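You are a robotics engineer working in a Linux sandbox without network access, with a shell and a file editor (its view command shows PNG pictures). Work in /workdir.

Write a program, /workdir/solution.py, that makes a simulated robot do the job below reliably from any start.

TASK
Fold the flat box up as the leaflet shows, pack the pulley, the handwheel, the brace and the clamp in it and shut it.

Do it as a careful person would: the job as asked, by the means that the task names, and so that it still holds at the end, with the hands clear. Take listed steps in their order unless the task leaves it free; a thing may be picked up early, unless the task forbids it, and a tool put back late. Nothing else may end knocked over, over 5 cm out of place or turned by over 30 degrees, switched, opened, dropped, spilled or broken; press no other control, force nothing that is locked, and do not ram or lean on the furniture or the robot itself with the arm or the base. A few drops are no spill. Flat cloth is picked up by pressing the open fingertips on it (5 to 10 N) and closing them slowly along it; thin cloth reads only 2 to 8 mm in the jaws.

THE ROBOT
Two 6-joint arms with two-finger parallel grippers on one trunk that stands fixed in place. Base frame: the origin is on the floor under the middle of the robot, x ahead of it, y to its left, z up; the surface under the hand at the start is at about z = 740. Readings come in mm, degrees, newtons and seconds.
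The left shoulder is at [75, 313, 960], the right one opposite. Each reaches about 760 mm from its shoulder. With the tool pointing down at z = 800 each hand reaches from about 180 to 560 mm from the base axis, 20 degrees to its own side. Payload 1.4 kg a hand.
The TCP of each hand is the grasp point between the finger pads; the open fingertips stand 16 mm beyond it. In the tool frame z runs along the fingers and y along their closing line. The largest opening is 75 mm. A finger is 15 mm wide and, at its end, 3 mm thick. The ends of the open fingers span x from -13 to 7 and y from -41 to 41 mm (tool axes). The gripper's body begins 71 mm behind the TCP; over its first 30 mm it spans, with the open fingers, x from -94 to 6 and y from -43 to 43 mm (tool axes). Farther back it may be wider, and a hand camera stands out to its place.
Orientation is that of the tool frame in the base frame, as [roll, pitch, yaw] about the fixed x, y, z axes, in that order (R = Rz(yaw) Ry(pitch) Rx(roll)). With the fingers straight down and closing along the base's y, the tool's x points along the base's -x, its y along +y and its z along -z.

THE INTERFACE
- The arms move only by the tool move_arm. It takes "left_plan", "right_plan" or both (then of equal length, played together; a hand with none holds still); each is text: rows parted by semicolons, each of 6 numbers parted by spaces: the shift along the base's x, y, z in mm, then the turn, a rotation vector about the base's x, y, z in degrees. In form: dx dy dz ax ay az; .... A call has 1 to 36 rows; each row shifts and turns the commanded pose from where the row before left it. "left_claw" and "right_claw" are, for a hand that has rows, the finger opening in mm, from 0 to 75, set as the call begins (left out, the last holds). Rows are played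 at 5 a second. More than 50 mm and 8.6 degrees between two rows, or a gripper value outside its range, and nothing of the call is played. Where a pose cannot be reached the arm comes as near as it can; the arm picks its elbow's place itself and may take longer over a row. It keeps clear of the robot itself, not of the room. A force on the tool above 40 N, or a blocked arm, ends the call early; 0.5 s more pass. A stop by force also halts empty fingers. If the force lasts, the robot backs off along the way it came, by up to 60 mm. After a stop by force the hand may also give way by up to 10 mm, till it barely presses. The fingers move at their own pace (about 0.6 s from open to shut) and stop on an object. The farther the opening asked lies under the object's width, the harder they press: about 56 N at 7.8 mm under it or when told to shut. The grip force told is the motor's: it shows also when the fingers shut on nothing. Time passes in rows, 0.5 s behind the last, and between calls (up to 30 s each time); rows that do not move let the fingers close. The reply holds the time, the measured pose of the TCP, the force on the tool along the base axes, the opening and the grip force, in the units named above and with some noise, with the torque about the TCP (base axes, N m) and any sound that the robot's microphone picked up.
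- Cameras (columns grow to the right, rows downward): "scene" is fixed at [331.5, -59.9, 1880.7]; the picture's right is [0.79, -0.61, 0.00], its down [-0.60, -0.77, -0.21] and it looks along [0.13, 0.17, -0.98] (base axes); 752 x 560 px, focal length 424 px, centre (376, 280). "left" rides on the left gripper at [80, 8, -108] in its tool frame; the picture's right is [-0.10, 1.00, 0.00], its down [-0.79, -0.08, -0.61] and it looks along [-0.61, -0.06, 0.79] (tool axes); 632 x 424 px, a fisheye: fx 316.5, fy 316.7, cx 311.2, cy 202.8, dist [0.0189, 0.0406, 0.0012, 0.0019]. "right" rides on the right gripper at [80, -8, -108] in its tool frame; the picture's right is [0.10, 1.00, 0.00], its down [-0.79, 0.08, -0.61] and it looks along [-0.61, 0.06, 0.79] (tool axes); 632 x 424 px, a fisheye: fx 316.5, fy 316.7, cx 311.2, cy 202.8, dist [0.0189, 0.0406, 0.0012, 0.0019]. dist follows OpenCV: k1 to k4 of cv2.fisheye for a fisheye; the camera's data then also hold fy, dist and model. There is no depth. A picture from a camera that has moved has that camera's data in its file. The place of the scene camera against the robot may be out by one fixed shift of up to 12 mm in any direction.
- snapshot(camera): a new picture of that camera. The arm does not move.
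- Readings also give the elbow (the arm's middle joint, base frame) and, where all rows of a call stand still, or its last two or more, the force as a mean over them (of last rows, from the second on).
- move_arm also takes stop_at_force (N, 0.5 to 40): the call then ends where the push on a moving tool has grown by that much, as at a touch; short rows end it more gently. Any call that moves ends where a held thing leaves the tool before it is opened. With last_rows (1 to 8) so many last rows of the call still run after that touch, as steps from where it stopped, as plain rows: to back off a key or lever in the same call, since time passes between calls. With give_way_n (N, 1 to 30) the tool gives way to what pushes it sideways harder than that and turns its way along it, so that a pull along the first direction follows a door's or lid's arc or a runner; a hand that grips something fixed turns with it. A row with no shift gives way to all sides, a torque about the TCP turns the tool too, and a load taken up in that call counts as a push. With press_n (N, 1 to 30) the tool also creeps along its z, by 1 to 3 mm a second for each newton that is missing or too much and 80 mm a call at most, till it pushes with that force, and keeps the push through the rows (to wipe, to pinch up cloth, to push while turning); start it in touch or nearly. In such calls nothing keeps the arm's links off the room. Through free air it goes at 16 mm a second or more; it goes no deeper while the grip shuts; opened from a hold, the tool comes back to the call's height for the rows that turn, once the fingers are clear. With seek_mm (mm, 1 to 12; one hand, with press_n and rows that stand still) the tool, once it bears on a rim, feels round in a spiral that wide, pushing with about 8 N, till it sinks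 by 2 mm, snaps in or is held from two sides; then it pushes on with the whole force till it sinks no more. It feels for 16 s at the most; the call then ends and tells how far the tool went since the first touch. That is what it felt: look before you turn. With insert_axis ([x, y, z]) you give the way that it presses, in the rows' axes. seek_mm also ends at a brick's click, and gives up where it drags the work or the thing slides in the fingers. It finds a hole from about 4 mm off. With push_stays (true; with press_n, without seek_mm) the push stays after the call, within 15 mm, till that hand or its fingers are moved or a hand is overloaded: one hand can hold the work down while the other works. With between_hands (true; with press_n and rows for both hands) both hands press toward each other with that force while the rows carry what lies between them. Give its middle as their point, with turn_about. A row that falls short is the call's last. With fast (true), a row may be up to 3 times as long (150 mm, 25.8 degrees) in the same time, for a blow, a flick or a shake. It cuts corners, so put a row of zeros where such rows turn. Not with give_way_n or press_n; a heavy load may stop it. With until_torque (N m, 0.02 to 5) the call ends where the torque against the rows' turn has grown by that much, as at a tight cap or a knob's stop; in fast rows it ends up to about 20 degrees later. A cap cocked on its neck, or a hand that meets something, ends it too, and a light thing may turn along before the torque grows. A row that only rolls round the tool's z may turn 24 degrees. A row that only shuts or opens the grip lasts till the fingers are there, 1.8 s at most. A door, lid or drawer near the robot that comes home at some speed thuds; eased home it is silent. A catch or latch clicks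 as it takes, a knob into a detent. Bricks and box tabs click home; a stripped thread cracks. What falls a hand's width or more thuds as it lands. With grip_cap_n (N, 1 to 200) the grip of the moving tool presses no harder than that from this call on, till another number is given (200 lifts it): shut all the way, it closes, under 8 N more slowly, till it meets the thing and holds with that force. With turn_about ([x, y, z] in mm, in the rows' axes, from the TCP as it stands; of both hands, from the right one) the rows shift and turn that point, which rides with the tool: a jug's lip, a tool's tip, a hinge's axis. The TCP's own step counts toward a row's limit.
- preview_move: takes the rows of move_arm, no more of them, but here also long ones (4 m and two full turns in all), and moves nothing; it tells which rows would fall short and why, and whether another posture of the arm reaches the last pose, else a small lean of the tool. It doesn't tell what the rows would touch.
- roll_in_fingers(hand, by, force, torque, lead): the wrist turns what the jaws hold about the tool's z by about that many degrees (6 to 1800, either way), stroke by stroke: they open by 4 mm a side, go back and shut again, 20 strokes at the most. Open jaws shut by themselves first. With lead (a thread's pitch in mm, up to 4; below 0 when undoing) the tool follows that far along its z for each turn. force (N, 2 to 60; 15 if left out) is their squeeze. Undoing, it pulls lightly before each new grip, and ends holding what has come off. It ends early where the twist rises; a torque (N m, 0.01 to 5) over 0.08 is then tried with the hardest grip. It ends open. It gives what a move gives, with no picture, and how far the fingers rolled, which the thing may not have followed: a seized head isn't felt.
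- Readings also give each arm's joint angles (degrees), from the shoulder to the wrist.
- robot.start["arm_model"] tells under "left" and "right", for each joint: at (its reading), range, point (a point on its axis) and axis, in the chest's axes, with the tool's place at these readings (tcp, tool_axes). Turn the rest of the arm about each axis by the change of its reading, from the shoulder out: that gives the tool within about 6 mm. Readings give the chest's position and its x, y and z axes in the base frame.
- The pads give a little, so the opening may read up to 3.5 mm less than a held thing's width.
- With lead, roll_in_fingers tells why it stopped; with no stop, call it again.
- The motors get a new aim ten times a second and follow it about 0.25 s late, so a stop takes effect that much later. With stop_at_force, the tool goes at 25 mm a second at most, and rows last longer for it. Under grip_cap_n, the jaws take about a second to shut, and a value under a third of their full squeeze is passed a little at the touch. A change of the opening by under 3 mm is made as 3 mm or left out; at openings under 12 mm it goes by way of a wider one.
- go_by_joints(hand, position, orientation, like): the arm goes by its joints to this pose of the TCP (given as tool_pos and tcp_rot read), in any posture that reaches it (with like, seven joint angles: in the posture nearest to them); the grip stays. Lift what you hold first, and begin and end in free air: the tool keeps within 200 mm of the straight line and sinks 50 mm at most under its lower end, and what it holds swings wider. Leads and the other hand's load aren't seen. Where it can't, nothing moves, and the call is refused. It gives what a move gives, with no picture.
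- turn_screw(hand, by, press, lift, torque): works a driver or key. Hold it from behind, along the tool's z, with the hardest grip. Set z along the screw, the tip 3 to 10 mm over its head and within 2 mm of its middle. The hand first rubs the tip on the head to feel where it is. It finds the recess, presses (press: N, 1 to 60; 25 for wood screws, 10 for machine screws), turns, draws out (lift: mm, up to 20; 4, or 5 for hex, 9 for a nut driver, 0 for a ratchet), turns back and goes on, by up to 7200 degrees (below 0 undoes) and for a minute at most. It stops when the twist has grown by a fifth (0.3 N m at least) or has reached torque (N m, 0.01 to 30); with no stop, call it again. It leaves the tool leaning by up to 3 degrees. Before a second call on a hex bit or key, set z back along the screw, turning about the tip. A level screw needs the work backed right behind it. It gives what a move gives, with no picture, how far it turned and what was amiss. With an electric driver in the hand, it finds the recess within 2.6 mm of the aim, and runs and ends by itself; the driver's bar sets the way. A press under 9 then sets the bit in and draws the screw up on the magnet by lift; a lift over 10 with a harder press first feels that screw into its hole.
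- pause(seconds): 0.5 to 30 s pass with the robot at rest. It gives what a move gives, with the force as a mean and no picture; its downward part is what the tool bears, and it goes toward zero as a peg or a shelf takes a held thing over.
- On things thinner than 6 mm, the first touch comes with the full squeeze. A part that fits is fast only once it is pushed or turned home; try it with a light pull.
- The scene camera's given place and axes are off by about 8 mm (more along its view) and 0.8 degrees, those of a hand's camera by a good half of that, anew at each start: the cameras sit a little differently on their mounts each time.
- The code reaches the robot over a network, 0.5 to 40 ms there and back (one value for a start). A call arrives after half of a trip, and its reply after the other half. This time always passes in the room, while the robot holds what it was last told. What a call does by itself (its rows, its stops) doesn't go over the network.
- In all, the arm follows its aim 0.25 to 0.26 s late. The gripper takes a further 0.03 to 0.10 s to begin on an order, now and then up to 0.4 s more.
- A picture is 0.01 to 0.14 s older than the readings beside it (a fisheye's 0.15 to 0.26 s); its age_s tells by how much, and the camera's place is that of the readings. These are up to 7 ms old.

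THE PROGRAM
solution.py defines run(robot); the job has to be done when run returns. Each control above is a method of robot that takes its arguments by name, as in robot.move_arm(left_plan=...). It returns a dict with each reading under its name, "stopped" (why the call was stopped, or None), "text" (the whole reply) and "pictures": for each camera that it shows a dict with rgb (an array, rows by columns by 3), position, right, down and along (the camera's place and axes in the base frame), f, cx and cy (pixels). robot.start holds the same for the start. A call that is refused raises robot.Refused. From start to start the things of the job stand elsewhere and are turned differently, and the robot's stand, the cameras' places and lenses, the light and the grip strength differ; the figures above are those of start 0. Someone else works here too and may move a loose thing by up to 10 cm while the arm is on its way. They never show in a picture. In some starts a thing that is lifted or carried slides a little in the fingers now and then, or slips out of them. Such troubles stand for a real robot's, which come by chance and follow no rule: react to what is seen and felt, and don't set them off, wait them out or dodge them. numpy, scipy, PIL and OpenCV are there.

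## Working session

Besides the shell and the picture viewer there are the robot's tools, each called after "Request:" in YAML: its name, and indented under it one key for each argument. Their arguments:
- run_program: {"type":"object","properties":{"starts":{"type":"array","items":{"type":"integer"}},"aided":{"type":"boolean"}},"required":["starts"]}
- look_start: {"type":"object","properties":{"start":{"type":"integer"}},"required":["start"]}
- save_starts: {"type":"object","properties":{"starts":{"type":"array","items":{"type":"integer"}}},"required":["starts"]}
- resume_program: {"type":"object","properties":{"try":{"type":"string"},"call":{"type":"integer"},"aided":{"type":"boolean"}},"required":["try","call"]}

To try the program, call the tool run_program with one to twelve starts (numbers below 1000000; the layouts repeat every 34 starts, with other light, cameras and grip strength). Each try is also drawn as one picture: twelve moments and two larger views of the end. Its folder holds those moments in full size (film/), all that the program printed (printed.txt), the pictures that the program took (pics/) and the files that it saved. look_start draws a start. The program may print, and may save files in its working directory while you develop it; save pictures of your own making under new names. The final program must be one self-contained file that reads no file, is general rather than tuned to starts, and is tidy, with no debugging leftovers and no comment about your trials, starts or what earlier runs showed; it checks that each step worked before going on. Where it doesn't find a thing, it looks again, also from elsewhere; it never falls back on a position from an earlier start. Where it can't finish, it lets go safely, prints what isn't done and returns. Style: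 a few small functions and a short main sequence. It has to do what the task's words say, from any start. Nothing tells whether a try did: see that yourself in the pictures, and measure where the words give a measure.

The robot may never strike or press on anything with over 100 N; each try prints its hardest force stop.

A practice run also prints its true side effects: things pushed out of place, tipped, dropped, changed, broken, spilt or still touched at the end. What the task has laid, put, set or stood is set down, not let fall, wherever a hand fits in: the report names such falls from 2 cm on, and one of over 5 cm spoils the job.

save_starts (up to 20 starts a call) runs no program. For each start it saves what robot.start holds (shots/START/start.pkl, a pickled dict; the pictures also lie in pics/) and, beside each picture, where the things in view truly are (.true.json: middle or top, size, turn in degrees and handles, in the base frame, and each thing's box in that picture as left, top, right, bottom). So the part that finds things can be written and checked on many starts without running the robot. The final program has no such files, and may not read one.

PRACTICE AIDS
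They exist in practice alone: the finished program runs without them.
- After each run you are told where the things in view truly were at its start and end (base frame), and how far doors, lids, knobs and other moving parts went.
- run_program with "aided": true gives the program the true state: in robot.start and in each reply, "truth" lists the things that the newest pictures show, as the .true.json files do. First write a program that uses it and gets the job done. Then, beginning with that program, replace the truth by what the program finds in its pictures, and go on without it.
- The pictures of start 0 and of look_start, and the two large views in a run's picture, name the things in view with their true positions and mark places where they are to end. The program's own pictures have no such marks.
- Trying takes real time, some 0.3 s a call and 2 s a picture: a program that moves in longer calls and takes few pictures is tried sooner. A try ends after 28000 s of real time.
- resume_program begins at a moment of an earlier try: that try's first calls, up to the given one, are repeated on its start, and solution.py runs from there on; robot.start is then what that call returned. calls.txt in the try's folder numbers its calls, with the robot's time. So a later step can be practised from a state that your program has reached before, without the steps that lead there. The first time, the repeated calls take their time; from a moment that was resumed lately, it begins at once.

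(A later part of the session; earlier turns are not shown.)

```bash
cd /workdir && cat src/j_pack.py src/k_main.py dev/tail.py dev/all.py dev/mk.sh
```

```text
# ---------------------------------------------------------------- packing

# a part seen from above, as a test on points x + iy around its middle
SHAPES = {
    'pulley': lambda z: abs(z) < 21,
    'handwheel': lambda z: abs(z) < 19.5 + 2.5 * np.cos(6 * np.angle(z)),
    'brace': lambda z: (np.maximum(abs(z.real), abs(z.imag)) < 20) & (z.real + z.imag < 7),
    'clamp': lambda z: (abs(z) < 13) | (abs(z.real) < 23) & (abs(z.imag) < 3.5),
    'on edge': lambda z: (abs(z.real) < 21) & (abs(z.imag) < 10),
}
# where a part may be taken: the point between the fingers, their closing direction, its tolerance, the width
GRIPS = {
    'pulley': [((0, 0, 0), angle, 7, 42) for angle in range(0, 180, 15)],
    'handwheel': [((0, 0, 0), angle, 12, 40) for angle in (30, 90, 150)],
    'brace': [((0, -15, 0), 0, 10, 40), ((-15, 0, 0), 90, 10, 40)],
    'clamp': [((0, 0, 0), 90, 30, 26), ((0, 0, 0), 0, 4, 46)],
    'on edge': [((0, 0, 0), 90, 20, 18)],
}
BEDS = {'pulley': (-42, 29), 'handwheel': (42, 29), 'brace': (44, -25), 'clamp': (-42, -25)}


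class Sighting(NamedTuple):
    score: float
    shape: str
    middle: tuple
    turn: float


def sighting(job, part):
    """What the left hand's camera shows of a part near where it was last seen."""
    pic, near, grid = job.picture('left'), job.parts[part], np.arange(-80, 81.0)
    z, colour = grid[:, None] + 1j * grid, coloured_like(pic, part)
    layers = [np.dstack([near[0] + z.real, near[1] + z.imag, np.full(z.shape, TABLE + h)]) for h in (5, 21)]
    seen = np.minimum(*(pic.read(colour, job.belief.project(pic, layer)) for layer in layers))

    def match(name, turn):
        shape = SHAPES[name](z[50:-50, 50:-50] * np.exp(-1j * np.radians(turn))).astype(np.float32)
        _, score, _, (j, i) = cv2.minMaxLoc(cv2.matchTemplate(seen, 2 * shape - 1, cv2.TM_CCORR))
        return Sighting(score / shape.sum() - 0.15 * (name != part), name, (near[0] + i - 50, near[1] + j - 50), turn)
    best = max(match(name, turn) for name in (part, 'on edge') for turn in range(0, 360, 3))
    trace(job, part, np.round(best.score, 2), best.shape, np.round(best.middle), best.turn, job.robot.T.get(part, {}).get('centre'))  # dev
    if best.score < 0.3:
        return None
    job.parts[part] = best.middle
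    return best


def look_near(job, part):
    spot = job.spot(job.parts[part])[:2]
    job.hover('left', job.view('left', spot, job.heading('left', spot) + np.array([0, -30, 30])), 75)
    return sighting(job, part)


def find_part(job, part):
    """Looks at a part where it was last seen, and if it is not there, wherever its colour shows."""
    last = job.parts[part]
    elsewhere = (spot for pic in lookouts(job, 'left')
                 for spot in sorted(spots_of(job.belief, pic, part), key=lambda spot: np.linalg.norm(spot - last))[:1])
    for job.parts[part] in chain([last], elsewhere):
        seen = look_near(job, part)
        if seen:
            return seen
    job.parts[part] = last
    raise Failed(f'the {part} is not to be seen')


def plan_grip(job, part, seen):
    """The touches that take a part and set it level on its bed in the box, and its width between the fingers."""
    here, turn = job.spot(seen.middle), seen.turn - job.box.yaw
    others = np.array([job.spot(place) for name, place in job.parts.items() if name != part])

    def touches(point, angle, width, tilt, heading):
        lies, laid, R = rot(Z, turn), rot(Z, heading - angle), upright(angle) @ rot(Y, -tilt)
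        return [Touch(here + lies @ point + (8 + tilt / 12) * Z, lies @ R),
                Touch([*BEDS[part], 9 + tilt / 12] + laid @ point / 2, laid @ R)]
    options = []
    for (point, along, tolerance, width), off, flip in product(GRIPS[seen.shape], (0, 0.5, -0.5, 1, -1), (90, -90)):
        angle = along + off * tolerance + flip
        twist = abs(wrap(turn + angle - job.heading('left', here[:2])))
        fingers = [here + rot(Z, turn) @ (point + rot(Z, angle) @ Y * k * (width / 2 + 12)) for k in (1, -1)]
        crowded = sum(np.maximum(34 - np.linalg.norm(others - finger, axis=1), 0).sum() for finger in fingers)
        cost = 15 * abs(off) + twist / 5 + 100 / tolerance + 10 * crowded
        options += [(cost + 1.5 * tilt + heading / 2, (point, angle, width, tilt, heading))
                    for tilt, heading in product((0, 10, 20, 30, 40), (90, 110)) if twist < 115]
    best = job.choose('left', [option for _, option in sorted(options)],
                      lambda *option: [touch.by(z * Z) for touch in touches(*option) for z in (0, 62)], 9)
    return *touches(*best), best[2]


def packed(job, part):
    x, y, _ = job.spot(job.parts[part])
    return abs(x) < 80 and -62 < y < 68


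def take_part(job, part, seen):
    """Grips a part that may be moved meanwhile; gives the touches at which it is taken and to be laid."""
    for _ in range(4):
        before = seen.middle
        job.hover('left', plan_grip(job, part, seen)[0].by(55 * Z), 75, 75)
        seen = sighting(job, part)
        need(seen, f'the {part} has gone')
        if np.hypot(*np.subtract(seen.middle, before)) < 8:
            break
    take, lay, width = plan_grip(job, part, seen)
    job.move('left', [take.by(55 * Z), take.by(20 * Z), take], width + 22, step=12, hold=1)
    job.move('left', [take], 0, hold=3)
    if abs(job.width('left') - width) > 8:
        job.move('left', [take, take, take.by(55 * Z)], 75)
        raise Failed(f'the {part} is not in the fingers')
    return take, lay


def set_down(job, touch):
    job.move('left', [touch.by(60 * Z), touch.by(15 * Z), touch], hold=1)
    trace(job, 'laid', job.width('left'), job.push('left'))  # dev
    job.move('left', [touch], job.width('left') + 12, hold=3)
    job.move('left', [touch.by(60 * Z)], step=15)


def pack(job, part):
    """Takes a part from wherever it lies and sets it down in the box, unless it is seen to lie there."""
    for _ in range(3):
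        seen = find_part(job, part)
        if packed(job, part):
            return
        take, lay = take_part(job, part, seen)
        job.move('left', [take.by(55 * Z)], step=12)
        try:
            job.hover('left', lay.by(60 * Z), height=80)
        except Failed:
            job.hover('left', take.by(60 * Z), height=80)
            set_down(job, take)
            raise
        need(job.width('left') > 10, f'the {part} has slipped out of the fingers')
        with suppress(Failed):
            job.look('left')
        job.parts[part] = job.box(*BEDS[part], 0)[:2]
        set_down(job, lay)
    raise Failed(f'the {part} does not get into the box')


def check_packing(job):
    for part in PARTS:
        pack(job, part)


# ---------------------------------------------------------------- the job

FIRST = Place(345, -200, 180, 60)
INSIDE = Place(410, -200, 180, 172)
EARS = Place(365, -220, 180, 92, tuple((x, -235) for x in (-40, 0, 40, 90)))
LEFT = Place(360, -80, 180, 92, ((-40, 440), (40, 440)))
TURNED = Place(458, -80, 131, 110, give=(0.12, 1, 0.13))
STEPS = [(None, survey), (None, pull_clear), (FIRST, calibrate_left),
         (FIRST, fold_side, 'far side'), (INSIDE, fold_side, 'near side'),
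         *((EARS, fold_ear, f'{end} {half} ear') for half in ('front', 'back') for end in ('far', 'near')),
         (EARS, raise_front), (LEFT, roll_front), (LEFT, raise_lid),
         (TURNED, fold_wing, 'far wing'), (TURNED, fold_wing, 'near wing'), (LEFT, fold_flap), (LEFT, press_rim),
         *((LEFT, pack, part) for part in PARTS), (LEFT, check_packing), (LEFT, shut)]


def bring(job, place):
    """Brings the box to a place unless it is there."""
    if place not in job.places:
        job.places[place] = free_pose(job, place)
    for _ in range(6):
        miss = job.places[place] - job.belief.x[PLACE]
        if abs(miss[0]) < 14 and abs(miss[1]) < 30 and abs(wrap(miss[2])) < 8:
            return
        if job.box.fold['near side'] > 65:
            carry(job, 'left' if job.belief.locked else 'right', job.places[place])
        else:
            slide(job, job.places[place])
    raise Failed('the box does not get to its place')


def withdraw(job):
    """Lets go of what the hands hold or press, and takes them clear of the box."""
    for hand in ('right', 'left'):
        p, R = job.reading(hand)
        if p[2] < TABLE + 150 or job.width(hand) > 1 and job.grip(hand) > 3:
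            grip = {hand + '_claw': min(job.width(hand) + 20, 75), 'grip_cap_n': 200}
            job.play({hand: [(p, R)] * 3 + [(p - 45 * R[:, 2] + 25 * Z, R)]}, 12, 8, 0, **grip)
    for hand in SIDE:
        with suppress(Failed):
            job.home(hand, 240)
    for hand in SIDE:
        job.home(hand, 240)


def attempt(job, place, step, *what):
    """Does a step; after a mishap it clears the hands, finds the box anew and tries again."""
    trouble = None
    for job.mishaps in range(5):
        try:
            if trouble:
                withdraw(job)
                find_box(job)
            if place:
                bring(job, place)
            return step(job, *what)
        except (Failed, job.robot.Refused) as mishap:
            trouble = mishap
            print(f'{title(step, *what)}: {trouble}')
            trace(job, 'MISHAP', title(step, *what), trouble, job.robot.changes(), job.robot.place())  # dev
    raise Failed(trouble)


def title(step, *what):
    return ' '.join([step.__name__.replace('_', ' '), *what])


def run(robot):
    job, todo = Job(robot), list(STEPS)
    try:
        while todo:
            attempt(job, *todo[0])
            todo.pop(0)
    except Failed:
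        print('Not done:', ', '.join(title(*step[1:]) for step in todo))
    try:
        withdraw(job)
    except (Failed, robot.Refused) as trouble:
        print('The hands are not clear:', trouble)


# ================= development harness
import pickle, time
np.set_printoptions(precision=1, suppress=True, linewidth=200)
_LOG = open('log.txt', 'w'); _V = open('moves.txt', 'w')
TRUE = {'front': 'front wall', 'rim': 'wall top', 'inner': 'inner wall', 'back': 'back wall', 'lid': 'lid', 'flap': 'lid flap', 'near side': 'right side', 'far side': 'left side',
        'near wing': 'right lid wing', 'far wing': 'left lid wing', 'near front ear': 'right front ear', 'far front ear': 'left front ear', 'near back ear': 'right back ear', 'far back ear': 'left back ear'}
class Spy:
    def __init__(s, robot): s.r = robot; s.start = robot.start; s.n = 0; s.T = {}; s.shown = {}; s.log = []; s.take(robot.start); s.Refused = robot.Refused
    def take(s, rep):
        new = {t['name']: t for t in rep.get('truth', [])}; s.T.update(new); s.t = rep.get('time_s', getattr(s, 't', 0))
        if 'flat box' in new: s.new = new
    def __getattr__(s, name):
        if name.startswith('_') or name == 'new': raise AttributeError(name)
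        def call(**k):
            rep = getattr(s.r, name)(**k); s.n += 1; s.take(rep); return rep
        return call
    def folds(s): return {k: s.T['flat box ' + v]['now'] for k, v in TRUE.items() if 'flat box ' + v in s.T}
    def place(s):
        if not hasattr(s, 'new'): return np.zeros(3)
        b = s.new['flat box']; c = complex(*b['centre'][:2]); M = {'right side': 96.5, 'left side': -96.5, 'front wall': -84j, 'back wall': 84j}
        P = np.array([(v, complex(*s.new['flat box ' + n]['pivot'][:2])) for n, v in M.items() if 'flat box ' + n in s.new] + [(0, c)])
        if len(P) < 4: return np.array([c.real, c.imag, b['yaw']])
        m = P.mean(0); e = np.sum((P[:, 1] - m[1]) * np.conj(P[:, 0] - m[0])); e /= abs(e); c = m[1] - e * m[0]
        return np.array([c.real, c.imag, np.degrees(np.angle(e))])
    def changes(s):
        ch = {k: round(v) for k, v in s.folds().items() if abs(v - s.shown.get(k, 0)) > 1.5}; s.shown.update(ch); return ch or ''
def trace(job, *a):
    for f in (_LOG, _V): print(job.robot.n, *a, file=f, flush=True)
def trace_move(job, ways):
    import sys
    f = sys._getframe(2)
    while f.f_code.co_name in ('move', 'fly', 'hover', 'home', 'play', 'approach'): f = f.f_back
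    extra = [l.strip()[:110] for l in job.now['text'].split('\n') if 'reach' in l or 'heard' in l]; ch = job.robot.changes()
    for h in ways:
        q, qa = ik(h, *job.reading(h))[0], ik(h, *job.aim[h])[0]
        job.robot.log.append((job.robot.n, f.f_code.co_name, h, q, qa, job.now[h + '_contact_force'], job.tip(h)))
        print(job.robot.n, f.f_code.co_name, h[0], job.tip(h).round().astype(int), 'F', job.push(h).round().astype(int), 'w', job.width(h), 'g', round(job.grip(h)), (job.now['stopped'] or '')[:70], extra or '', ch, file=_V, flush=True)
    if job.now['stopped'] or any('reach' in e for e in extra): print(job.robot.n, f.f_code.co_name, 'STOP', (job.now['stopped'] or '')[:70], extra or '', file=_LOG, flush=True)
def trace_look(job, what):
    e = job.belief.x[:3] - job.robot.place(); e[2] = wrap(e[2]); F = job.robot.folds()
    print(job.robot.n, 'look', what, job.belief.x[:3], 'err', e, {k: (round(v), round(F[k])) for k, v in job.box.fold.items() if k in F and abs(v - F[k]) > 3} or '', file=_V, flush=True)
def checkpoint(job, name):
    spy = job.robot
    pickle.dump(({**{k: v for k, v in job.__dict__.items() if k not in ('robot', 'now', 'belief')}, 'places': {tuple(k): v for k, v in job.places.items()}}, {k: v for k, v in job.now.items() if k != 'pictures'}, {k: v for k, v in job.belief.__dict__.items() if k != 'made'}, spy.n, spy.T, spy.shown), open('cp_%s.pkl' % name.replace(' ', '_'), 'wb'))
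    pickle.dump(spy.log, open('log.pkl', 'wb'))
    trace(job, '== %s t=%.0f' % (name, spy.t), spy.place(), {k: round(v) for k, v in spy.folds().items() if abs(v) > 3})
def begin(robot, run=None, name=None):
    spy = Spy(robot)
    if run is None: return Job(spy)
    job = Job.__new__(Job); d, now, b, spy.n, T, spy.shown = pickle.load(open('/workdir/runs/%s/cp_%s.pkl' % (run, name.replace(' ', '_')), 'rb'))
    job.mishaps = 0; job.__dict__.update(d); job.robot, job.now, job.belief = spy, now, Belief(); job.belief.__dict__.update(b); spy.T = {**T, **spy.T}
    return job
def brief(v): return v if isinstance(v, str) else [brief(u) for u in v] if np.iterable(v) else round(float(v), 2) if 0 < abs(v) < 1 else round(float(v))
def trace_choice(job, hand, best):
    import sys
    name = sys._getframe(2).f_code.co_name
    if name not in ('view', 'drag') or best[0] < 5: print(job.robot.n, 'choose', name, hand[0], brief(best[1]), round(best[0]), file=_V, flush=True)
def guarded(job, *steps):
    try:
        for name, step in steps: step(); checkpoint(job, name)
    except Failed as e: trace(job, 'FAILED', e); checkpoint(job, 'failed')
def go(job, after=None, until=None):
    names = [title(*s[1:]) for s in STEPS]; todo = STEPS[names.index(after) + 1 if after else 0:names.index(until) + 1 if until else None]
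    job.__dict__.setdefault('places', {})
    try:
        for s in todo: attempt(job, *s); checkpoint(job, title(*s[1:]))
        trace(job, 'ALL DONE')
    except Failed as e: trace(job, 'FAILED', e); checkpoint(job, 'failed')
    except Exception:
        import traceback; trace(job, 'CRASH', traceback.format_exc())
    try: withdraw(job)
    except Failed as e: trace(job, 'HANDS NOT CLEAR', e)
def run(robot):
    go(begin(robot))
cd /workdir; cat src/*.py dev/tail.py "$@" > solution.py; python3 -m py_compile solution.py
```

```bash
cd /workdir && grep -n -B16 -A14 "MISHAP" runs/123_start392/moves.txt | cut -c1-200; echo ------; grep -n -B16 -A14 "MISHAP" runs/123_start990/moves.txt | cut -c1-200
```

```text
498-466 set_down l [ 42 -31  12] F [ 1 -3 -5] w 39.3 g 53   
499-466 laid 39.3 [ 1.3 -3.5 -4.6]
500-467 set_down l [ 42 -31  12] F [ 0  0 -1] w 51.2 g 0   
501-468 set_down l [ 44 -32  68] F [ 5 -8  0] w 51.2 g 0   
502-469 look_near l [  95 -120  129] F [ 2 -4 -1] w 75.0 g 0   
503-471 brace 0.76 brace [ 316. -199.] 180 [322.0, -194.0, 752.0]
504-471 == pack brace t=1130 [ 364. -208. -179.] {'front': 89, 'rim': 90, 'inner': 89, 'back': 36, 'lid': 10, 'flap': 58, 'near side': 90, 'far side': 89, 'near wing': 91, 'far wing': 91, 'near front 
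505-472 look_near l [  14 -229  131] F [0 1 0] w 75.0 g 0   
506-474 clamp 0.87 clamp [416. -44.] 270 [422.0, -39.0, 753.0]
507-474 choose plan_grip l [[0, 0, 0], 0, 26, 30, 110] 15
508-475 take_part l [ -55 -171   65] F [ 0  0 -1] w 75.0 g 0   
509-477 clamp 0.9 clamp [419. -45.] 273 [422.0, -39.0, 753.0]
510-477 choose plan_grip l [[0, 0, 0], 0, 26, 30, 110] 15
511-478 take_part l [ -55 -170   10] F [ 0  0 -1] w 48.1 g 0   
512-479 take_part l [ -56 -171    9] F [-3  2 -1] w 0.0 g 41   
513-480 take_part l [ -55 -171   62] F [0 1 1] w 75.0 g 0   
514:480 MISHAP pack clamp the clamp is not in the fingers  [ 364. -208. -179.]
515-481 withdraw l [ -55 -193  123] F [0 0 1] w 75.0 g 0   
516-482 withdraw l [ 122 -713  184] F [-3 -2  1] w 75.0 g 0   
517-483 search scene 1.1
518-483 look scene 0.75/3 [ 359.  -219.1 -179.5] err [ -4.5 -11.1  -0.6] {'back': (43, 36), 'lid': (5, 10), 'flap': (54, 58), 'near wing': (97, 91)}
519-484 look_near l [   4 -237  130] F [-2  2  0] w 75.0 g 0   
520-486 clamp 0.0 clamp [378. -92.] 78 [361.0, -4.0, 753.0]
521-487 lookouts l [ 103 -720  184] F [1 1 0] w 75.0 g 0   
522-489 look_near l [  64 -274  130] F [ 0  0 -1] w 75.0 g 0   
523-491 clamp 0.87 clamp [356.  -7.] 78 [361.0, -4.0, 753.0]
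524-491 choose plan_grip l [[0, 0, 0], 180, 26, 30, 110] 13
525-492 take_part l [   1 -212   66] F [1 0 0] w 75.0 g 0   
526-494 clamp 0.91 clamp [358.  -8.] 78 [361.0, -4.0, 753.0]
527-494 choose plan_grip l [[0, 0, 0], 180, 26, 30, 110] 13
528-495 take_part l [  -1 -210   11] F [ 0  0 -1] w 48.1 g 0   
------
517-467 set_down l [-42  29  12] F [ 0  1 -1] w 40.8 g 51   
518-467 laid 40.8 [-0.3  1.  -1. ]
519-468 set_down l [-42  29  10] F [ 1 -2  0] w 52.8 g 0   
520-469 set_down l [-41  29  68] F [-3  5  2] w 52.8 g 0   
521-470 look_near l [ 16 -40 128] F [ 3 -4 -1] w 74.8 g 0   
522-472 pulley 0.85 pulley [ 407. -113.] 348 [410.0, -114.0, 752.0]
523-472 == pack pulley t=1171 [364.8 -85.4 179.5] {'front': 89, 'rim': 88, 'inner': 91, 'back': 40, 'lid': 13, 'flap': 58, 'near side': 89, 'far side': 89, 'near wing': 90, 'far wing': 91, 'near front
524-473 look_near l [ 135 -258  133] F [ 2 -2  0] w 74.8 g 0   
525-475 handwheel 0.9 handwheel [298. 129.] 342 [303.0, 127.0, 753.0]
526-475 choose plan_grip l [[0, 0, 0], 0, 40, 10, 90] 12
527-476 take_part l [  66 -212   66] F [-2  1  0] w 74.8 g 0   
528-478 handwheel 0.92 handwheel [300. 129.] 342 [303.0, 127.0, 753.0]
529-478 choose plan_grip l [[0, 0, 0], 0, 40, 10, 90] 14
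530-479 take_part l [  64 -213   11] F [ 0 -1 -1] w 61.8 g 0   
531-480 take_part l [  64 -214   10] F [1 0 0] w 0.0 g 37   
532-481 take_part l [  65 -212   64] F [0 0 1] w 74.8 g 0   
533:481 MISHAP pack handwheel the handwheel is not in the fingers  [364.8 -85.2 179.6]
534-482 withdraw l [  73 -216  133] F [0 0 2] w 74.8 g 0   
535-483 withdraw l [ 122 -578  188] F [ 0 -1 -1] w 74.8 g 0   
536-484 search scene 1.19
537-484 look scene 0.84/0.5 [ 362.7  -86.5 -180.6] err [-2.3 -1.5  0.4] {'back': (44, 40), 'near wing': (94, 90)}
538-485 look_near l [ 140 -265  134] F [ 2 -1  0] w 74.8 g 0   
539-487 handwheel 0.2 handwheel [314. 179.] 318 [324.0, 192.0, 753.0]
540-488 lookouts l [ 123 -576  188] F [0 2 0] w 74.8 g 0   
541-490 look_near l [ 130 -306  129] F [0 0 1] w 74.8 g 0   
542-492 handwheel 0.88 handwheel [318. 194.] 336 [324.0, 192.0, 753.0]
543-492 choose plan_grip l [[0, 0, 0], 0, 40, 10, 90] 31
544-493 take_part l [  47 -278   63] F [-2  0 -1] w 74.8 g 0   
545-495 handwheel 0.91 handwheel [320. 194.] 336 [324.0, 192.0, 753.0]
546-495 choose plan_grip l [[0, 0, 0], 0, 40, 10, 90] 31
547-496 take_part l [  44 -280   10] F [ 0 -2 -1] w 61.8 g 0   
```

```bash
cd /workdir && ls runs/123_start392 | head -50; ls runs/123_start392/pics | tail -40; cat runs/123_start392/printed.txt
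```

```text
calls.txt
cp_calibrate_left.pkl
cp_check_packing.pkl
cp_fold_ear_far_back_ear.pkl
cp_fold_ear_far_front_ear.pkl
cp_fold_ear_near_back_ear.pkl
cp_fold_ear_near_front_ear.pkl
cp_fold_flap.pkl
cp_fold_side_far_side.pkl
cp_fold_side_near_side.pkl
cp_fold_wing_far_wing.pkl
cp_fold_wing_near_wing.pkl
cp_pack_brace.pkl
cp_pack_clamp.pkl
cp_pack_handwheel.pkl
cp_pack_pulley.pkl
cp_press_rim.pkl
cp_pull_clear.pkl
cp_raise_front.pkl
cp_raise_lid.pkl
cp_roll_front.pkl
cp_shut.pkl
cp_survey.pkl
film
film.png
log.pkl
log.txt
map.png
moves.txt
pics
printed.txt
solution.py
521_left.json
521_left.png
527_left.json
527_left.png
530_left.json
530_left.png
533_left.json
533_left.png
539_scene.json
539_scene.png
542_left.json
542_left.png
544_scene.json
544_scene.png
547_left.json
547_left.png
550_left.json
550_left.png
556_left.json
556_left.png
562_left.json
562_left.png
565_left.json
565_left.png
568_left.json
568_left.png
571_left.json
571_left.png
574_left.json
574_left.png
578_right.json
578_right.png
581_left.json
581_left.png
590_left.json
590_left.png
606_right.json
606_right.png
615_right.json
615_right.png
pack clamp: the clamp is not in the fingers
```

```bash
cd /workdir && cp -r src dev/src_r123 && sh dev/mk.sh dev/all.py && echo ok
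```

```text
ok
```

Request:
run_program:
  starts: [1372,1386,1389,1392,1393,1363,1376,1383,1385,1366,1384,1369]
  aided: true

```text
start 1372: the program ran to its end; ended at 1186 s after 500 calls; force stops 0; side effects: none; picture: runs/124_start1372/film.png
truly, at the start (base frame, mm): flat box middle [458.0, -187.0, 742.0], turned -172.0 degrees; pulley middle [445.0, 338.0, 753.0], turned -105.0 degrees; flat box inside top [458.0, -189.0, 744.0], turned -172.0 degrees; handwheel middle [424.0, 263.0, 753.0], turned -95.0 degrees; brace middle [520.0, 317.0, 753.0], turned -113.0 degrees; clamp middle [499.0, 242.0, 753.0], turned -80.0 degrees; flat box right front ear middle [322.0, -96.0, 742.0], turned to -0.0 degrees (shut 90.0, open 0.0); flat box right side middle [338.0, -205.0, 742.0], turned to 0.0 degrees (shut 90.0, open 0.0); flat box wall top middle [438.0, -53.0, 742.0], turned to -0.0 degrees (shut 90.0, open 0.0); flat box inner wall middle [434.0, -26.0, 742.0], turned to -0.0 degrees (shut 90.0, open 0.0); flat box front wall middle [442.0, -80.0, 742.0], turned to -0.0 degrees (shut 90.0, open 0.0); flat box right back ear middle [355.0, -311.0, 742.0], turned to 0.0 degrees (shut 90.0, open 0.0); fan carrier middle [536.0, 589.0, 764.0], turned 0.0 degrees; flat box left front ear middle [561.0, -61.0, 743.0], turned to -0.0 degrees (shut 90.0, open 0.0); order tray middle [472.0, 290.0, 745.0], turned -105.0 degrees; flat box back wall middle [474.0, -294.0, 742.0], turned to -0.0 degrees (shut 90.0, open 0.0)
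truly, at the end (base frame, mm): flat box middle [363.0, -71.0, 741.0], turned 179.0 degrees; pulley middle [407.0, -101.0, 752.0], turned 161.0 degrees; flat box inside top [363.0, -73.0, 743.0], turned 179.0 degrees; handwheel middle [323.0, -104.0, 752.0], turned 148.0 degrees; brace middle [322.0, -51.0, 752.0], turned 179.0 degrees; clamp middle [409.0, -48.0, 752.0], turned -91.0 degrees; folded teal t-shirt middle [361.0, -691.0, 771.0], turned -89.0 degrees; folded teal t-shirt middle [369.0, -687.0, 750.0], turned -91.0 degrees; fan carrier middle [536.0, 589.0, 764.0], turned 0.0 degrees; order tray middle [472.0, 290.0, 745.0], turned -105.0 degrees; flat box right back ear middle [291.0, -150.0, 766.0], turned to 89.5 degrees (shut 90.0, open 0.0); flat box back wall middle [361.0, -156.0, 766.0], turned to 87.5 degrees (shut 90.0, open 0.0)
truly, parts that move: flat box right front ear turns from 90 (shut) to 0 (open) degrees: -0 at the start, -3.4 to 145 on the way, 89.6 at the end; flat box right side turns from 90 (shut) to 0 (open) degrees: 0 at the start, 0 to 136.2 on the way, 89.6 at the end; flat box wall top turns from 90 (shut) to 0 (open) degrees: -0 at the start, -0.3 to 96.8 on the way, 90 at the end; flat box inner wall turns from 90 (shut) to 0 (open) degrees: -0 at the start, -0 to 107.5 on the way, 89.1 at the end; flat box front wall turns from 90 (shut) to 0 (open) degrees: -0 at the start, -0.1 to 90.7 on the way, 89.4 at the end; flat box right back ear turns from 90 (shut) to 0 (open) degrees: 0 at the start, -3.4 to 153.6 on the way, 89.5 at the end; flat box left front ear turns from 90 (shut) to 0 (open) degrees: -0 at the start, -3.7 to 145.6 on the way, 89.6 at the end; flat box back wall turns from 90 (shut) to 0 (open) degrees: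 -0 at the start, -0.9 to 90.5 on the way, 87.5 at the end

start 1386: the program ran to its end; ended at 1255 s after 526 calls; force stops 0; side effects: none; picture: runs/124_start1386/film.png
truly, at the start (base frame, mm): flat box middle [503.0, -153.0, 742.0], turned -136.0 degrees; pulley middle [486.0, 290.0, 753.0], turned -66.0 degrees; flat box inside top [504.0, -154.0, 744.0], turned -136.0 degrees; handwheel middle [518.0, 219.0, 753.0], turned -56.0 degrees; brace middle [557.0, 323.0, 753.0], turned -74.0 degrees; clamp middle [590.0, 252.0, 753.0], turned -41.0 degrees; flat box inner wall middle [390.0, -35.0, 742.0], turned to -0.0 degrees (shut 90.0, open 0.0); flat box right front ear middle [340.0, -156.0, 742.0], turned to 0.0 degrees (shut 90.0, open 0.0); flat box wall top middle [409.0, -55.0, 742.0], turned to -0.0 degrees (shut 90.0, open 0.0); flat box front wall middle [428.0, -74.0, 742.0], turned to -0.0 degrees (shut 90.0, open 0.0); flat box right side middle [415.0, -236.0, 742.0], turned to 0.0 degrees (shut 90.0, open 0.0); flat box left front ear middle [514.0, 10.0, 743.0], turned to -0.0 degrees (shut 90.0, open 0.0); flat box left side middle [590.0, -69.0, 743.0], turned to -0.0 degrees (shut 90.0, open 0.0); fan carrier middle [636.0, 589.0, 764.0], turned 0.0 degrees; flat box right back ear middle [490.0, -314.0, 742.0], turned to -0.0 degrees (shut 90.0, open 0.0); flat box back wall middle [577.0, -231.0, 742.0], turned to -0.0 degrees (shut 90.0, open 0.0)
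truly, at the end (base frame, mm): flat box middle [364.0, -79.0, 741.0], turned 178.0 degrees; pulley middle [407.0, -110.0, 752.0], turned -160.0 degrees; flat box inside top [364.0, -81.0, 743.0], turned 178.0 degrees; handwheel middle [322.0, -112.0, 752.0], turned -152.0 degrees; brace middle [319.0, -64.0, 752.0], turned 178.0 degrees; clamp middle [406.0, -56.0, 752.0], turned -93.0 degrees; folded teal t-shirt middle [461.0, -691.0, 771.0], turned -89.0 degrees; folded teal t-shirt middle [470.0, -687.0, 750.0], turned -91.0 degrees; flat box right back ear middle [292.0, -157.0, 766.0], turned to 90.4 degrees (shut 90.0, open 0.0); flat box back wall middle [361.0, -164.0, 766.0], turned to 87.6 degrees (shut 90.0, open 0.0); order tray middle [538.0, 271.0, 745.0], turned -66.0 degrees; fan carrier middle [636.0, 589.0, 764.0], turned 0.0 degrees
truly, parts that move: flat box inner wall turns from 90 (shut) to 0 (open) degrees: -0 at the start, -0 to 110.1 on the way, 90.3 at the end; flat box right front ear turns from 90 (shut) to 0 (open) degrees: 0 at the start, -8.3 to 145.6 on the way, 89.6 at the end; flat box wall top turns from 90 (shut) to 0 (open) degrees: -0 at the start, -0.3 to 96.7 on the way, 88.8 at the end; flat box front wall turns from 90 (shut) to 0 (open) degrees: -0 at the start, -0.5 to 90.7 on the way, 89.4 at the end; flat box right side turns from 90 (shut) to 0 (open) degrees: 0 at the start, 0 to 138.5 on the way, 89.7 at the end; flat box left front ear turns from 90 (shut) to 0 (open) degrees: -0 at the start, -0.2 to 145.5 on the way, 89.6 at the end; flat box left side turns from 90 (shut) to 0 (open) degrees: -0 at the start, -0 to 133.7 on the way, 89.7 at the end; flat box right back ear turns from 90 (shut) to 0 (open) degrees: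 -0 at the start, -8.3 to 154 on the way, 90.4 at the end

start 1389: the program ran to its end; ended at 1407 s after 593 calls; force stops 0; side effects: none; picture: runs/124_start1389/film.png
truly, at the start (base frame, mm): flat box middle [499.0, -370.0, 742.0], turned -5.0 degrees; pulley middle [408.0, 158.0, 753.0], turned 152.0 degrees; flat box inside top [499.0, -368.0, 744.0], turned -5.0 degrees; handwheel middle [339.0, 195.0, 753.0], turned 162.0 degrees; brace middle [372.0, 89.0, 753.0], turned 144.0 degrees; clamp middle [303.0, 126.0, 753.0], turned 177.0 degrees; flat box left lid wing middle [409.0, -146.0, 742.0], turned to 0.0 degrees (shut 90.0, open 0.0); flat box left back ear middle [389.0, -251.0, 742.0], turned to -0.0 degrees (shut 90.0, open 0.0); order tray middle [355.0, 142.0, 745.0], turned 152.0 degrees; flat box lid middle [519.0, -160.0, 742.0], turned to -0.0 degrees (shut 90.0, open 0.0); flat box left side middle [379.0, -359.0, 742.0], turned to 0.0 degrees (shut 90.0, open 0.0); flat box back wall middle [509.0, -262.0, 743.0], turned to -0.2 degrees (shut 90.0, open 0.0); flat box lid flap middle [528.0, -62.0, 742.0], turned to -0.0 degrees (shut 90.0, open 0.0); flat box right lid wing middle [629.0, -167.0, 743.0], turned to -0.0 degrees (shut 90.0, open 0.0); flat box left front ear middle [368.0, -468.0, 742.0], turned to 0.1 degrees (shut 90.0, open 0.0); flat box right back ear middle [629.0, -274.0, 743.0], turned to 0.1 degrees (shut 90.0, open 0.0)
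truly, at the end (base frame, mm): flat box middle [356.0, -89.0, 741.0], turned 179.0 degrees; pulley middle [398.0, -114.0, 752.0], turned 88.0 degrees; flat box inside top [356.0, -90.0, 743.0], turned 179.0 degrees; handwheel middle [316.0, -117.0, 752.0], turned 91.0 degrees; brace middle [314.0, -53.0, 752.0], turned 89.0 degrees; clamp middle [400.0, -64.0, 752.0], turned 89.0 degrees; flat box right back ear middle [285.0, -169.0, 766.0], turned to 89.4 degrees (shut 90.0, open 0.0); fan carrier middle [586.0, 439.0, 764.0], turned 0.0 degrees; flat box back wall middle [355.0, -174.0, 766.0], turned to 87.5 degrees (shut 90.0, open 0.0); folded teal t-shirt middle [411.0, -841.0, 771.0], turned -89.0 degrees; folded teal t-shirt middle [419.0, -837.0, 750.0], turned -91.0 degrees; order tray middle [355.0, 142.0, 745.0], turned 152.0 degrees; flat box right lid wing middle [264.0, -92.0, 768.0], turned to 89.6 degrees (shut 90.0, open 0.0); flat box lid middle [356.0, -96.0, 786.0], turned to 94.9 degrees (shut 90.0, open 0.0)
truly, parts that move: flat box left lid wing turns from 90 (shut) to 0 (open) degrees: 0 at the start, 0 to 152.6 on the way, 90.5 at the end; flat box left back ear turns from 90 (shut) to 0 (open) degrees: -0 at the start, -3.4 to 150.2 on the way, 89.4 at the end; flat box lid turns from 90 (shut) to 0 (open) degrees: -0 at the start, -0.6 to 94.9 on the way, 94.9 at the end; flat box left side turns from 90 (shut) to 0 (open) degrees: 0 at the start, 0 to 136.1 on the way, 89.6 at the end; flat box back wall turns from 90 (shut) to 0 (open) degrees: -0.2 at the start, -1.3 to 90.5 on the way, 87.5 at the end; flat box lid flap turns from 90 (shut) to 0 (open) degrees: -0 at the start, -14.1 to 123.2 on the way, 84.8 at the end; flat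 box right lid wing turns from 90 (shut) to 0 (open) degrees: -0 at the start, -0.3 to 150.9 on the way, 89.6 at the end; flat box left front ear turns from 90 (shut) to 0 (open) degrees: 0.1 at the start, -3.4 to 146 on the way, 89.6 at the end

start 1392: the program ran to its end; ended at 1290 s after 544 calls; force stops 0; side effects: none; picture: runs/124_start1392/film.png
truly, at the start (base frame, mm): flat box middle [429.0, -92.0, 741.0], turned -71.0 degrees; pulley middle [426.0, 138.0, 753.0], turned 51.0 degrees; flat box inside top [431.0, -91.0, 743.0], turned -71.0 degrees; handwheel middle [475.0, 199.0, 753.0], turned 61.0 degrees; brace middle [365.0, 187.0, 753.0], turned 43.0 degrees; clamp middle [414.0, 248.0, 753.0], turned 76.0 degrees; flat box left front ear middle [287.0, -13.0, 742.0], turned to 0.0 degrees (shut 90.0, open 0.0); flat box inner wall middle [275.0, -144.0, 741.0], turned to 0.0 degrees (shut 90.0, open 0.0); flat box wall top middle [301.0, -135.0, 741.0], turned to 0.0 degrees (shut 90.0, open 0.0); flat box front wall middle [327.0, -127.0, 742.0], turned to -0.0 degrees (shut 90.0, open 0.0); flat box left side middle [391.0, 22.0, 742.0], turned to 0.0 degrees (shut 90.0, open 0.0); order tray middle [420.0, 193.0, 745.0], turned 51.0 degrees; flat box right front ear middle [364.0, -241.0, 742.0], turned to -0.0 degrees (shut 90.0, open 0.0); flat box right side middle [468.0, -206.0, 742.0], turned to 0.0 degrees (shut 90.0, open 0.0); flat box left back ear middle [493.0, 57.0, 741.0], turned to 0.0 degrees (shut 90.0, open 0.0); flat box back wall middle [532.0, -57.0, 742.0], turned to 0.3 degrees (shut 90.0, open 0.0)
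truly, at the end (base frame, mm): flat box middle [357.0, -82.0, 741.0], turned 178.0 degrees; pulley middle [398.0, -113.0, 752.0], turned -13.0 degrees; flat box inside top [357.0, -84.0, 743.0], turned 178.0 degrees; handwheel middle [316.0, -107.0, 752.0], turned -31.0 degrees; brace middle [314.0, -48.0, 752.0], turned -3.0 degrees; clamp middle [400.0, -58.0, 752.0], turned -94.0 degrees; folded teal t-shirt middle [461.0, -741.0, 771.0], turned -89.0 degrees; folded teal t-shirt middle [469.0, -737.0, 750.0], turned -91.0 degrees; flat box right back ear middle [285.0, -161.0, 766.0], turned to 89.5 degrees (shut 90.0, open 0.0); order tray middle [420.0, 193.0, 745.0], turned 51.0 degrees; flat box back wall middle [355.0, -167.0, 766.0], turned to 87.5 degrees (shut 90.0, open 0.0); fan carrier middle [636.0, 539.0, 764.0], turned 0.0 degrees
truly, parts that move: flat box left front ear turns from 90 (shut) to 0 (open) degrees: 0 at the start, -4.3 to 145.5 on the way, 89.6 at the end; flat box inner wall turns from 90 (shut) to 0 (open) degrees: 0 at the start, 0 to 109.8 on the way, 89.2 at the end; flat box wall top turns from 90 (shut) to 0 (open) degrees: 0 at the start, -0.2 to 96.4 on the way, 90 at the end; flat box front wall turns from 90 (shut) to 0 (open) degrees: -0 at the start, -0.6 to 90.7 on the way, 89.4 at the end; flat box left side turns from 90 (shut) to 0 (open) degrees: 0 at the start, -0.1 to 136.6 on the way, 89.6 at the end; flat box right front ear turns from 90 (shut) to 0 (open) degrees: -0 at the start, -26.7 to 145.1 on the way, 89.6 at the end; flat box right side turns from 90 (shut) to 0 (open) degrees: 0 at the start, 0 to 146.4 on the way, 89.6 at the end; flat box left back ear turns from 90 (shut) to 0 (open) degrees: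 0 at the start, -4.3 to 153.2 on the way, 89.5 at the end

start 1393: the program ran to its end; ended at 1188 s after 507 calls; force stops 0; side effects: none; picture: runs/124_start1393/film.png
truly, at the start (base frame, mm): flat box middle [465.0, -278.0, 743.0], turned -173.0 degrees; pulley middle [322.0, 182.0, 753.0], turned -167.0 degrees; flat box inside top [465.0, -280.0, 744.0], turned -173.0 degrees; handwheel middle [246.0, 164.0, 753.0], turned -157.0 degrees; brace middle [340.0, 106.0, 753.0], turned -175.0 degrees; clamp middle [264.0, 88.0, 753.0], turned -142.0 degrees; flat box right front ear middle [331.0, -185.0, 742.0], turned to -0.0 degrees (shut 90.0, open 0.0); order tray middle [293.0, 135.0, 745.0], turned -167.0 degrees; flat box front wall middle [451.0, -171.0, 743.0], turned to -0.0 degrees (shut 90.0, open 0.0); flat box wall top middle [447.0, -144.0, 742.0], turned to -0.0 degrees (shut 90.0, open 0.0); flat box inner wall middle [444.0, -117.0, 742.0], turned to -0.0 degrees (shut 90.0, open 0.0); flat box right side middle [345.0, -294.0, 742.0], turned to 0.0 degrees (shut 90.0, open 0.0); flat box left front ear middle [570.0, -154.0, 744.0], turned to -0.0 degrees (shut 90.0, open 0.0); flat box right back ear middle [359.0, -400.0, 742.0], turned to -0.0 degrees (shut 90.0, open 0.0); flat box left side middle [584.0, -263.0, 744.0], turned to 0.6 degrees (shut 90.0, open 0.0); flat box back wall middle [478.0, -386.0, 742.0], turned to -0.1 degrees (shut 90.0, open 0.0)
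truly, at the end (base frame, mm): flat box middle [363.0, -72.0, 741.0], turned -179.0 degrees; pulley middle [405.0, -104.0, 752.0], turned 130.0 degrees; flat box inside top [363.0, -74.0, 743.0], turned -179.0 degrees; handwheel middle [321.0, -105.0, 752.0], turned -150.0 degrees; brace middle [318.0, -40.0, 752.0], turned 92.0 degrees; clamp middle [406.0, -47.0, 752.0], turned -88.0 degrees; fan carrier middle [536.0, 489.0, 764.0], turned 0.0 degrees; folded teal t-shirt middle [361.0, -791.0, 771.0], turned -89.0 degrees; folded teal t-shirt middle [369.0, -787.0, 750.0], turned -91.0 degrees; flat box right back ear middle [294.0, -154.0, 766.0], turned to 89.6 degrees (shut 90.0, open 0.0); flat box back wall middle [364.0, -157.0, 766.0], turned to 87.5 degrees (shut 90.0, open 0.0); order tray middle [293.0, 135.0, 745.0], turned -167.0 degrees; flat box right lid wing middle [271.0, -78.0, 768.0], turned to 90.2 degrees (shut 90.0, open 0.0)
truly, parts that move: flat box right front ear turns from 90 (shut) to 0 (open) degrees: -0 at the start, -5.2 to 145.3 on the way, 89.6 at the end; flat box front wall turns from 90 (shut) to 0 (open) degrees: -0 at the start, -1.6 to 90.7 on the way, 89.4 at the end; flat box wall top turns from 90 (shut) to 0 (open) degrees: -0 at the start, -0.1 to 96.9 on the way, 89.6 at the end; flat box inner wall turns from 90 (shut) to 0 (open) degrees: -0 at the start, -0 to 111 on the way, 89.6 at the end; flat box right side turns from 90 (shut) to 0 (open) degrees: 0 at the start, 0 to 137 on the way, 89.6 at the end; flat box left front ear turns from 90 (shut) to 0 (open) degrees: -0 at the start, -2.7 to 145.4 on the way, 89.6 at the end; flat box right back ear turns from 90 (shut) to 0 (open) degrees: -0 at the start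, -5.2 to 153.4 on the way, 89.6 at the end; flat box left side turns from 90 (shut) to 0 (open) degrees: 0.6 at the start, 0.6 to 135.8 on the way, 89.6 at the end

start 1363: the program ran to its end; ended at 1221 s after 515 calls; force stops 0; side effects: none; picture: runs/124_start1363/film.png
truly, at the start (base frame, mm): flat box middle [304.0, -141.0, 741.0], turned 159.0 degrees; pulley middle [373.0, 259.0, 753.0], turned 163.0 degrees; flat box inside top [304.0, -143.0, 743.0], turned 159.0 degrees; handwheel middle [298.0, 282.0, 753.0], turned 173.0 degrees; brace middle [350.0, 184.0, 753.0], turned 155.0 degrees; clamp middle [275.0, 207.0, 753.0], turned -172.0 degrees; flat box right front ear middle [230.0, 4.0, 741.0], turned to -0.0 degrees (shut 90.0, open 0.0); flat box front wall middle [343.0, -40.0, 741.0], turned to -0.0 degrees (shut 90.0, open 0.0); flat box right side middle [192.0, -99.0, 741.0], turned to 0.0 degrees (shut 90.0, open 0.0); flat box wall top middle [352.0, -14.0, 741.0], turned to -0.0 degrees (shut 90.0, open 0.0); flat box inner wall middle [362.0, 11.0, 741.0], turned to -0.0 degrees (shut 90.0, open 0.0); order tray middle [324.0, 233.0, 745.0], turned 163.0 degrees; flat box right back ear middle [154.0, -199.0, 741.0], turned to 0.0 degrees (shut 90.0, open 0.0); flat box back wall middle [266.0, -242.0, 741.0], turned to -0.0 degrees (shut 90.0, open 0.0); flat box left front ear middle [456.0, -81.0, 741.0], turned to -0.0 degrees (shut 90.0, open 0.0); flat box left side middle [417.0, -184.0, 741.0], turned to 0.0 degrees (shut 90.0, open 0.0)
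truly, at the end (base frame, mm): flat box middle [356.0, -75.0, 741.0], turned 179.0 degrees; pulley middle [396.0, -106.0, 752.0], turned 54.0 degrees; flat box inside top [356.0, -76.0, 743.0], turned 179.0 degrees; handwheel middle [314.0, -109.0, 752.0], turned 28.0 degrees; brace middle [313.0, -39.0, 752.0], turned 87.0 degrees; clamp middle [399.0, -55.0, 752.0], turned 57.0 degrees; folded teal t-shirt middle [359.0, -647.0, 771.0], turned -91.0 degrees; folded teal t-shirt middle [368.0, -645.0, 750.0], turned -94.0 degrees; order tray middle [324.0, 233.0, 745.0], turned 163.0 degrees; flat box right back ear middle [284.0, -154.0, 766.0], turned to 89.5 degrees (shut 90.0, open 0.0); flat box back wall middle [354.0, -160.0, 766.0], turned to 87.5 degrees (shut 90.0, open 0.0)
truly, parts that move: flat box right front ear turns from 90 (shut) to 0 (open) degrees: -0 at the start, -5.7 to 146.1 on the way, 89.6 at the end; flat box front wall turns from 90 (shut) to 0 (open) degrees: -0 at the start, -3 to 90.7 on the way, 89.4 at the end; flat box right side turns from 90 (shut) to 0 (open) degrees: 0 at the start, 0 to 137.2 on the way, 89.6 at the end; flat box wall top turns from 90 (shut) to 0 (open) degrees: -0 at the start, -0.3 to 96.5 on the way, 90 at the end; flat box inner wall turns from 90 (shut) to 0 (open) degrees: -0 at the start, -0 to 108.1 on the way, 89.2 at the end; flat box right back ear turns from 90 (shut) to 0 (open) degrees: 0 at the start, -5.6 to 152.9 on the way, 89.5 at the end; flat box back wall turns from 90 (shut) to 0 (open) degrees: -0 at the start, -1.1 to 90.5 on the way, 87.5 at the end; flat box left front ear turns from 90 (shut) to 0 (open) degrees: -0 at the start, -3.8 to 145.2 on the way, 89.6 at the end

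start 1376: the program ran to its end; ended at 1244 s after 532 calls; force stops 0; side effects: none; picture: runs/124_start1376/film.png
truly, at the start (base frame, mm): flat box middle [467.0, -121.0, 742.0], turned 154.0 degrees; pulley middle [488.0, 258.0, 753.0], turned 172.0 degrees; flat box inside top [466.0, -122.0, 743.0], turned 154.0 degrees; handwheel middle [411.0, 268.0, 753.0], turned -178.0 degrees; brace middle [478.0, 181.0, 753.0], turned 164.0 degrees; clamp middle [401.0, 191.0, 753.0], turned -163.0 degrees; flat box right side middle [358.0, -69.0, 742.0], turned to -0.0 degrees (shut 90.0, open 0.0); flat box right back ear middle [312.0, -166.0, 742.0], turned to 0.0 degrees (shut 90.0, open 0.0); flat box right front ear middle [406.0, 30.0, 742.0], turned to -0.0 degrees (shut 90.0, open 0.0); order tray middle [445.0, 225.0, 745.0], turned 172.0 degrees; flat box right lid wing middle [275.0, -267.0, 741.0], turned to 0.0 degrees (shut 90.0, open 0.0); flat box back wall middle [421.0, -219.0, 742.0], turned to 0.0 degrees (shut 90.0, open 0.0); flat box front wall middle [514.0, -23.0, 742.0], turned to -0.0 degrees (shut 90.0, open 0.0); flat box lid middle [376.0, -312.0, 742.0], turned to 0.0 degrees (shut 90.0, open 0.0); flat box wall top middle [526.0, 2.0, 742.0], turned to -0.0 degrees (shut 90.0, open 0.0); flat box inner wall middle [537.0, 26.0, 742.0], turned to -0.0 degrees (shut 90.0, open 0.0)
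truly, at the end (base frame, mm): flat box middle [361.0, -81.0, 741.0], turned 179.0 degrees; pulley middle [403.0, -111.0, 752.0], turned 94.0 degrees; flat box inside top [361.0, -83.0, 743.0], turned 179.0 degrees; handwheel middle [320.0, -111.0, 752.0], turned 89.0 degrees; brace middle [318.0, -45.0, 752.0], turned 89.0 degrees; clamp middle [403.0, -55.0, 752.0], turned 89.0 degrees; folded teal t-shirt middle [409.0, -657.0, 771.0], turned -90.0 degrees; folded teal t-shirt middle [418.0, -654.0, 750.0], turned -93.0 degrees; order tray middle [445.0, 225.0, 745.0], turned 172.0 degrees; flat box right back ear middle [290.0, -161.0, 766.0], turned to 89.9 degrees (shut 90.0, open 0.0); flat box back wall middle [360.0, -166.0, 766.0], turned to 87.6 degrees (shut 90.0, open 0.0); fan carrier middle [586.0, 639.0, 764.0], turned 0.0 degrees
truly, parts that move: flat box right side turns from 90 (shut) to 0 (open) degrees: -0 at the start, -0 to 136.2 on the way, 89.7 at the end; flat box right back ear turns from 90 (shut) to 0 (open) degrees: 0 at the start, -3.5 to 153.6 on the way, 89.9 at the end; flat box right front ear turns from 90 (shut) to 0 (open) degrees: -0 at the start, -3.5 to 145.4 on the way, 89.6 at the end; flat box right lid wing turns from 90 (shut) to 0 (open) degrees: 0 at the start, -0.2 to 151.3 on the way, 89.8 at the end; flat box back wall turns from 90 (shut) to 0 (open) degrees: 0 at the start, -0.9 to 90.5 on the way, 87.6 at the end; flat box front wall turns from 90 (shut) to 0 (open) degrees: -0 at the start, -0.5 to 90.6 on the way, 89.4 at the end; flat box lid turns from 90 (shut) to 0 (open) degrees: 0 at the start, -0.6 to 94.8 on the way, 94.8 at the end; flat box wall top turns from 90 (shut) to 0 (open) degrees: -0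 at the start, -0.3 to 97.1 on the way, 90.1 at the end

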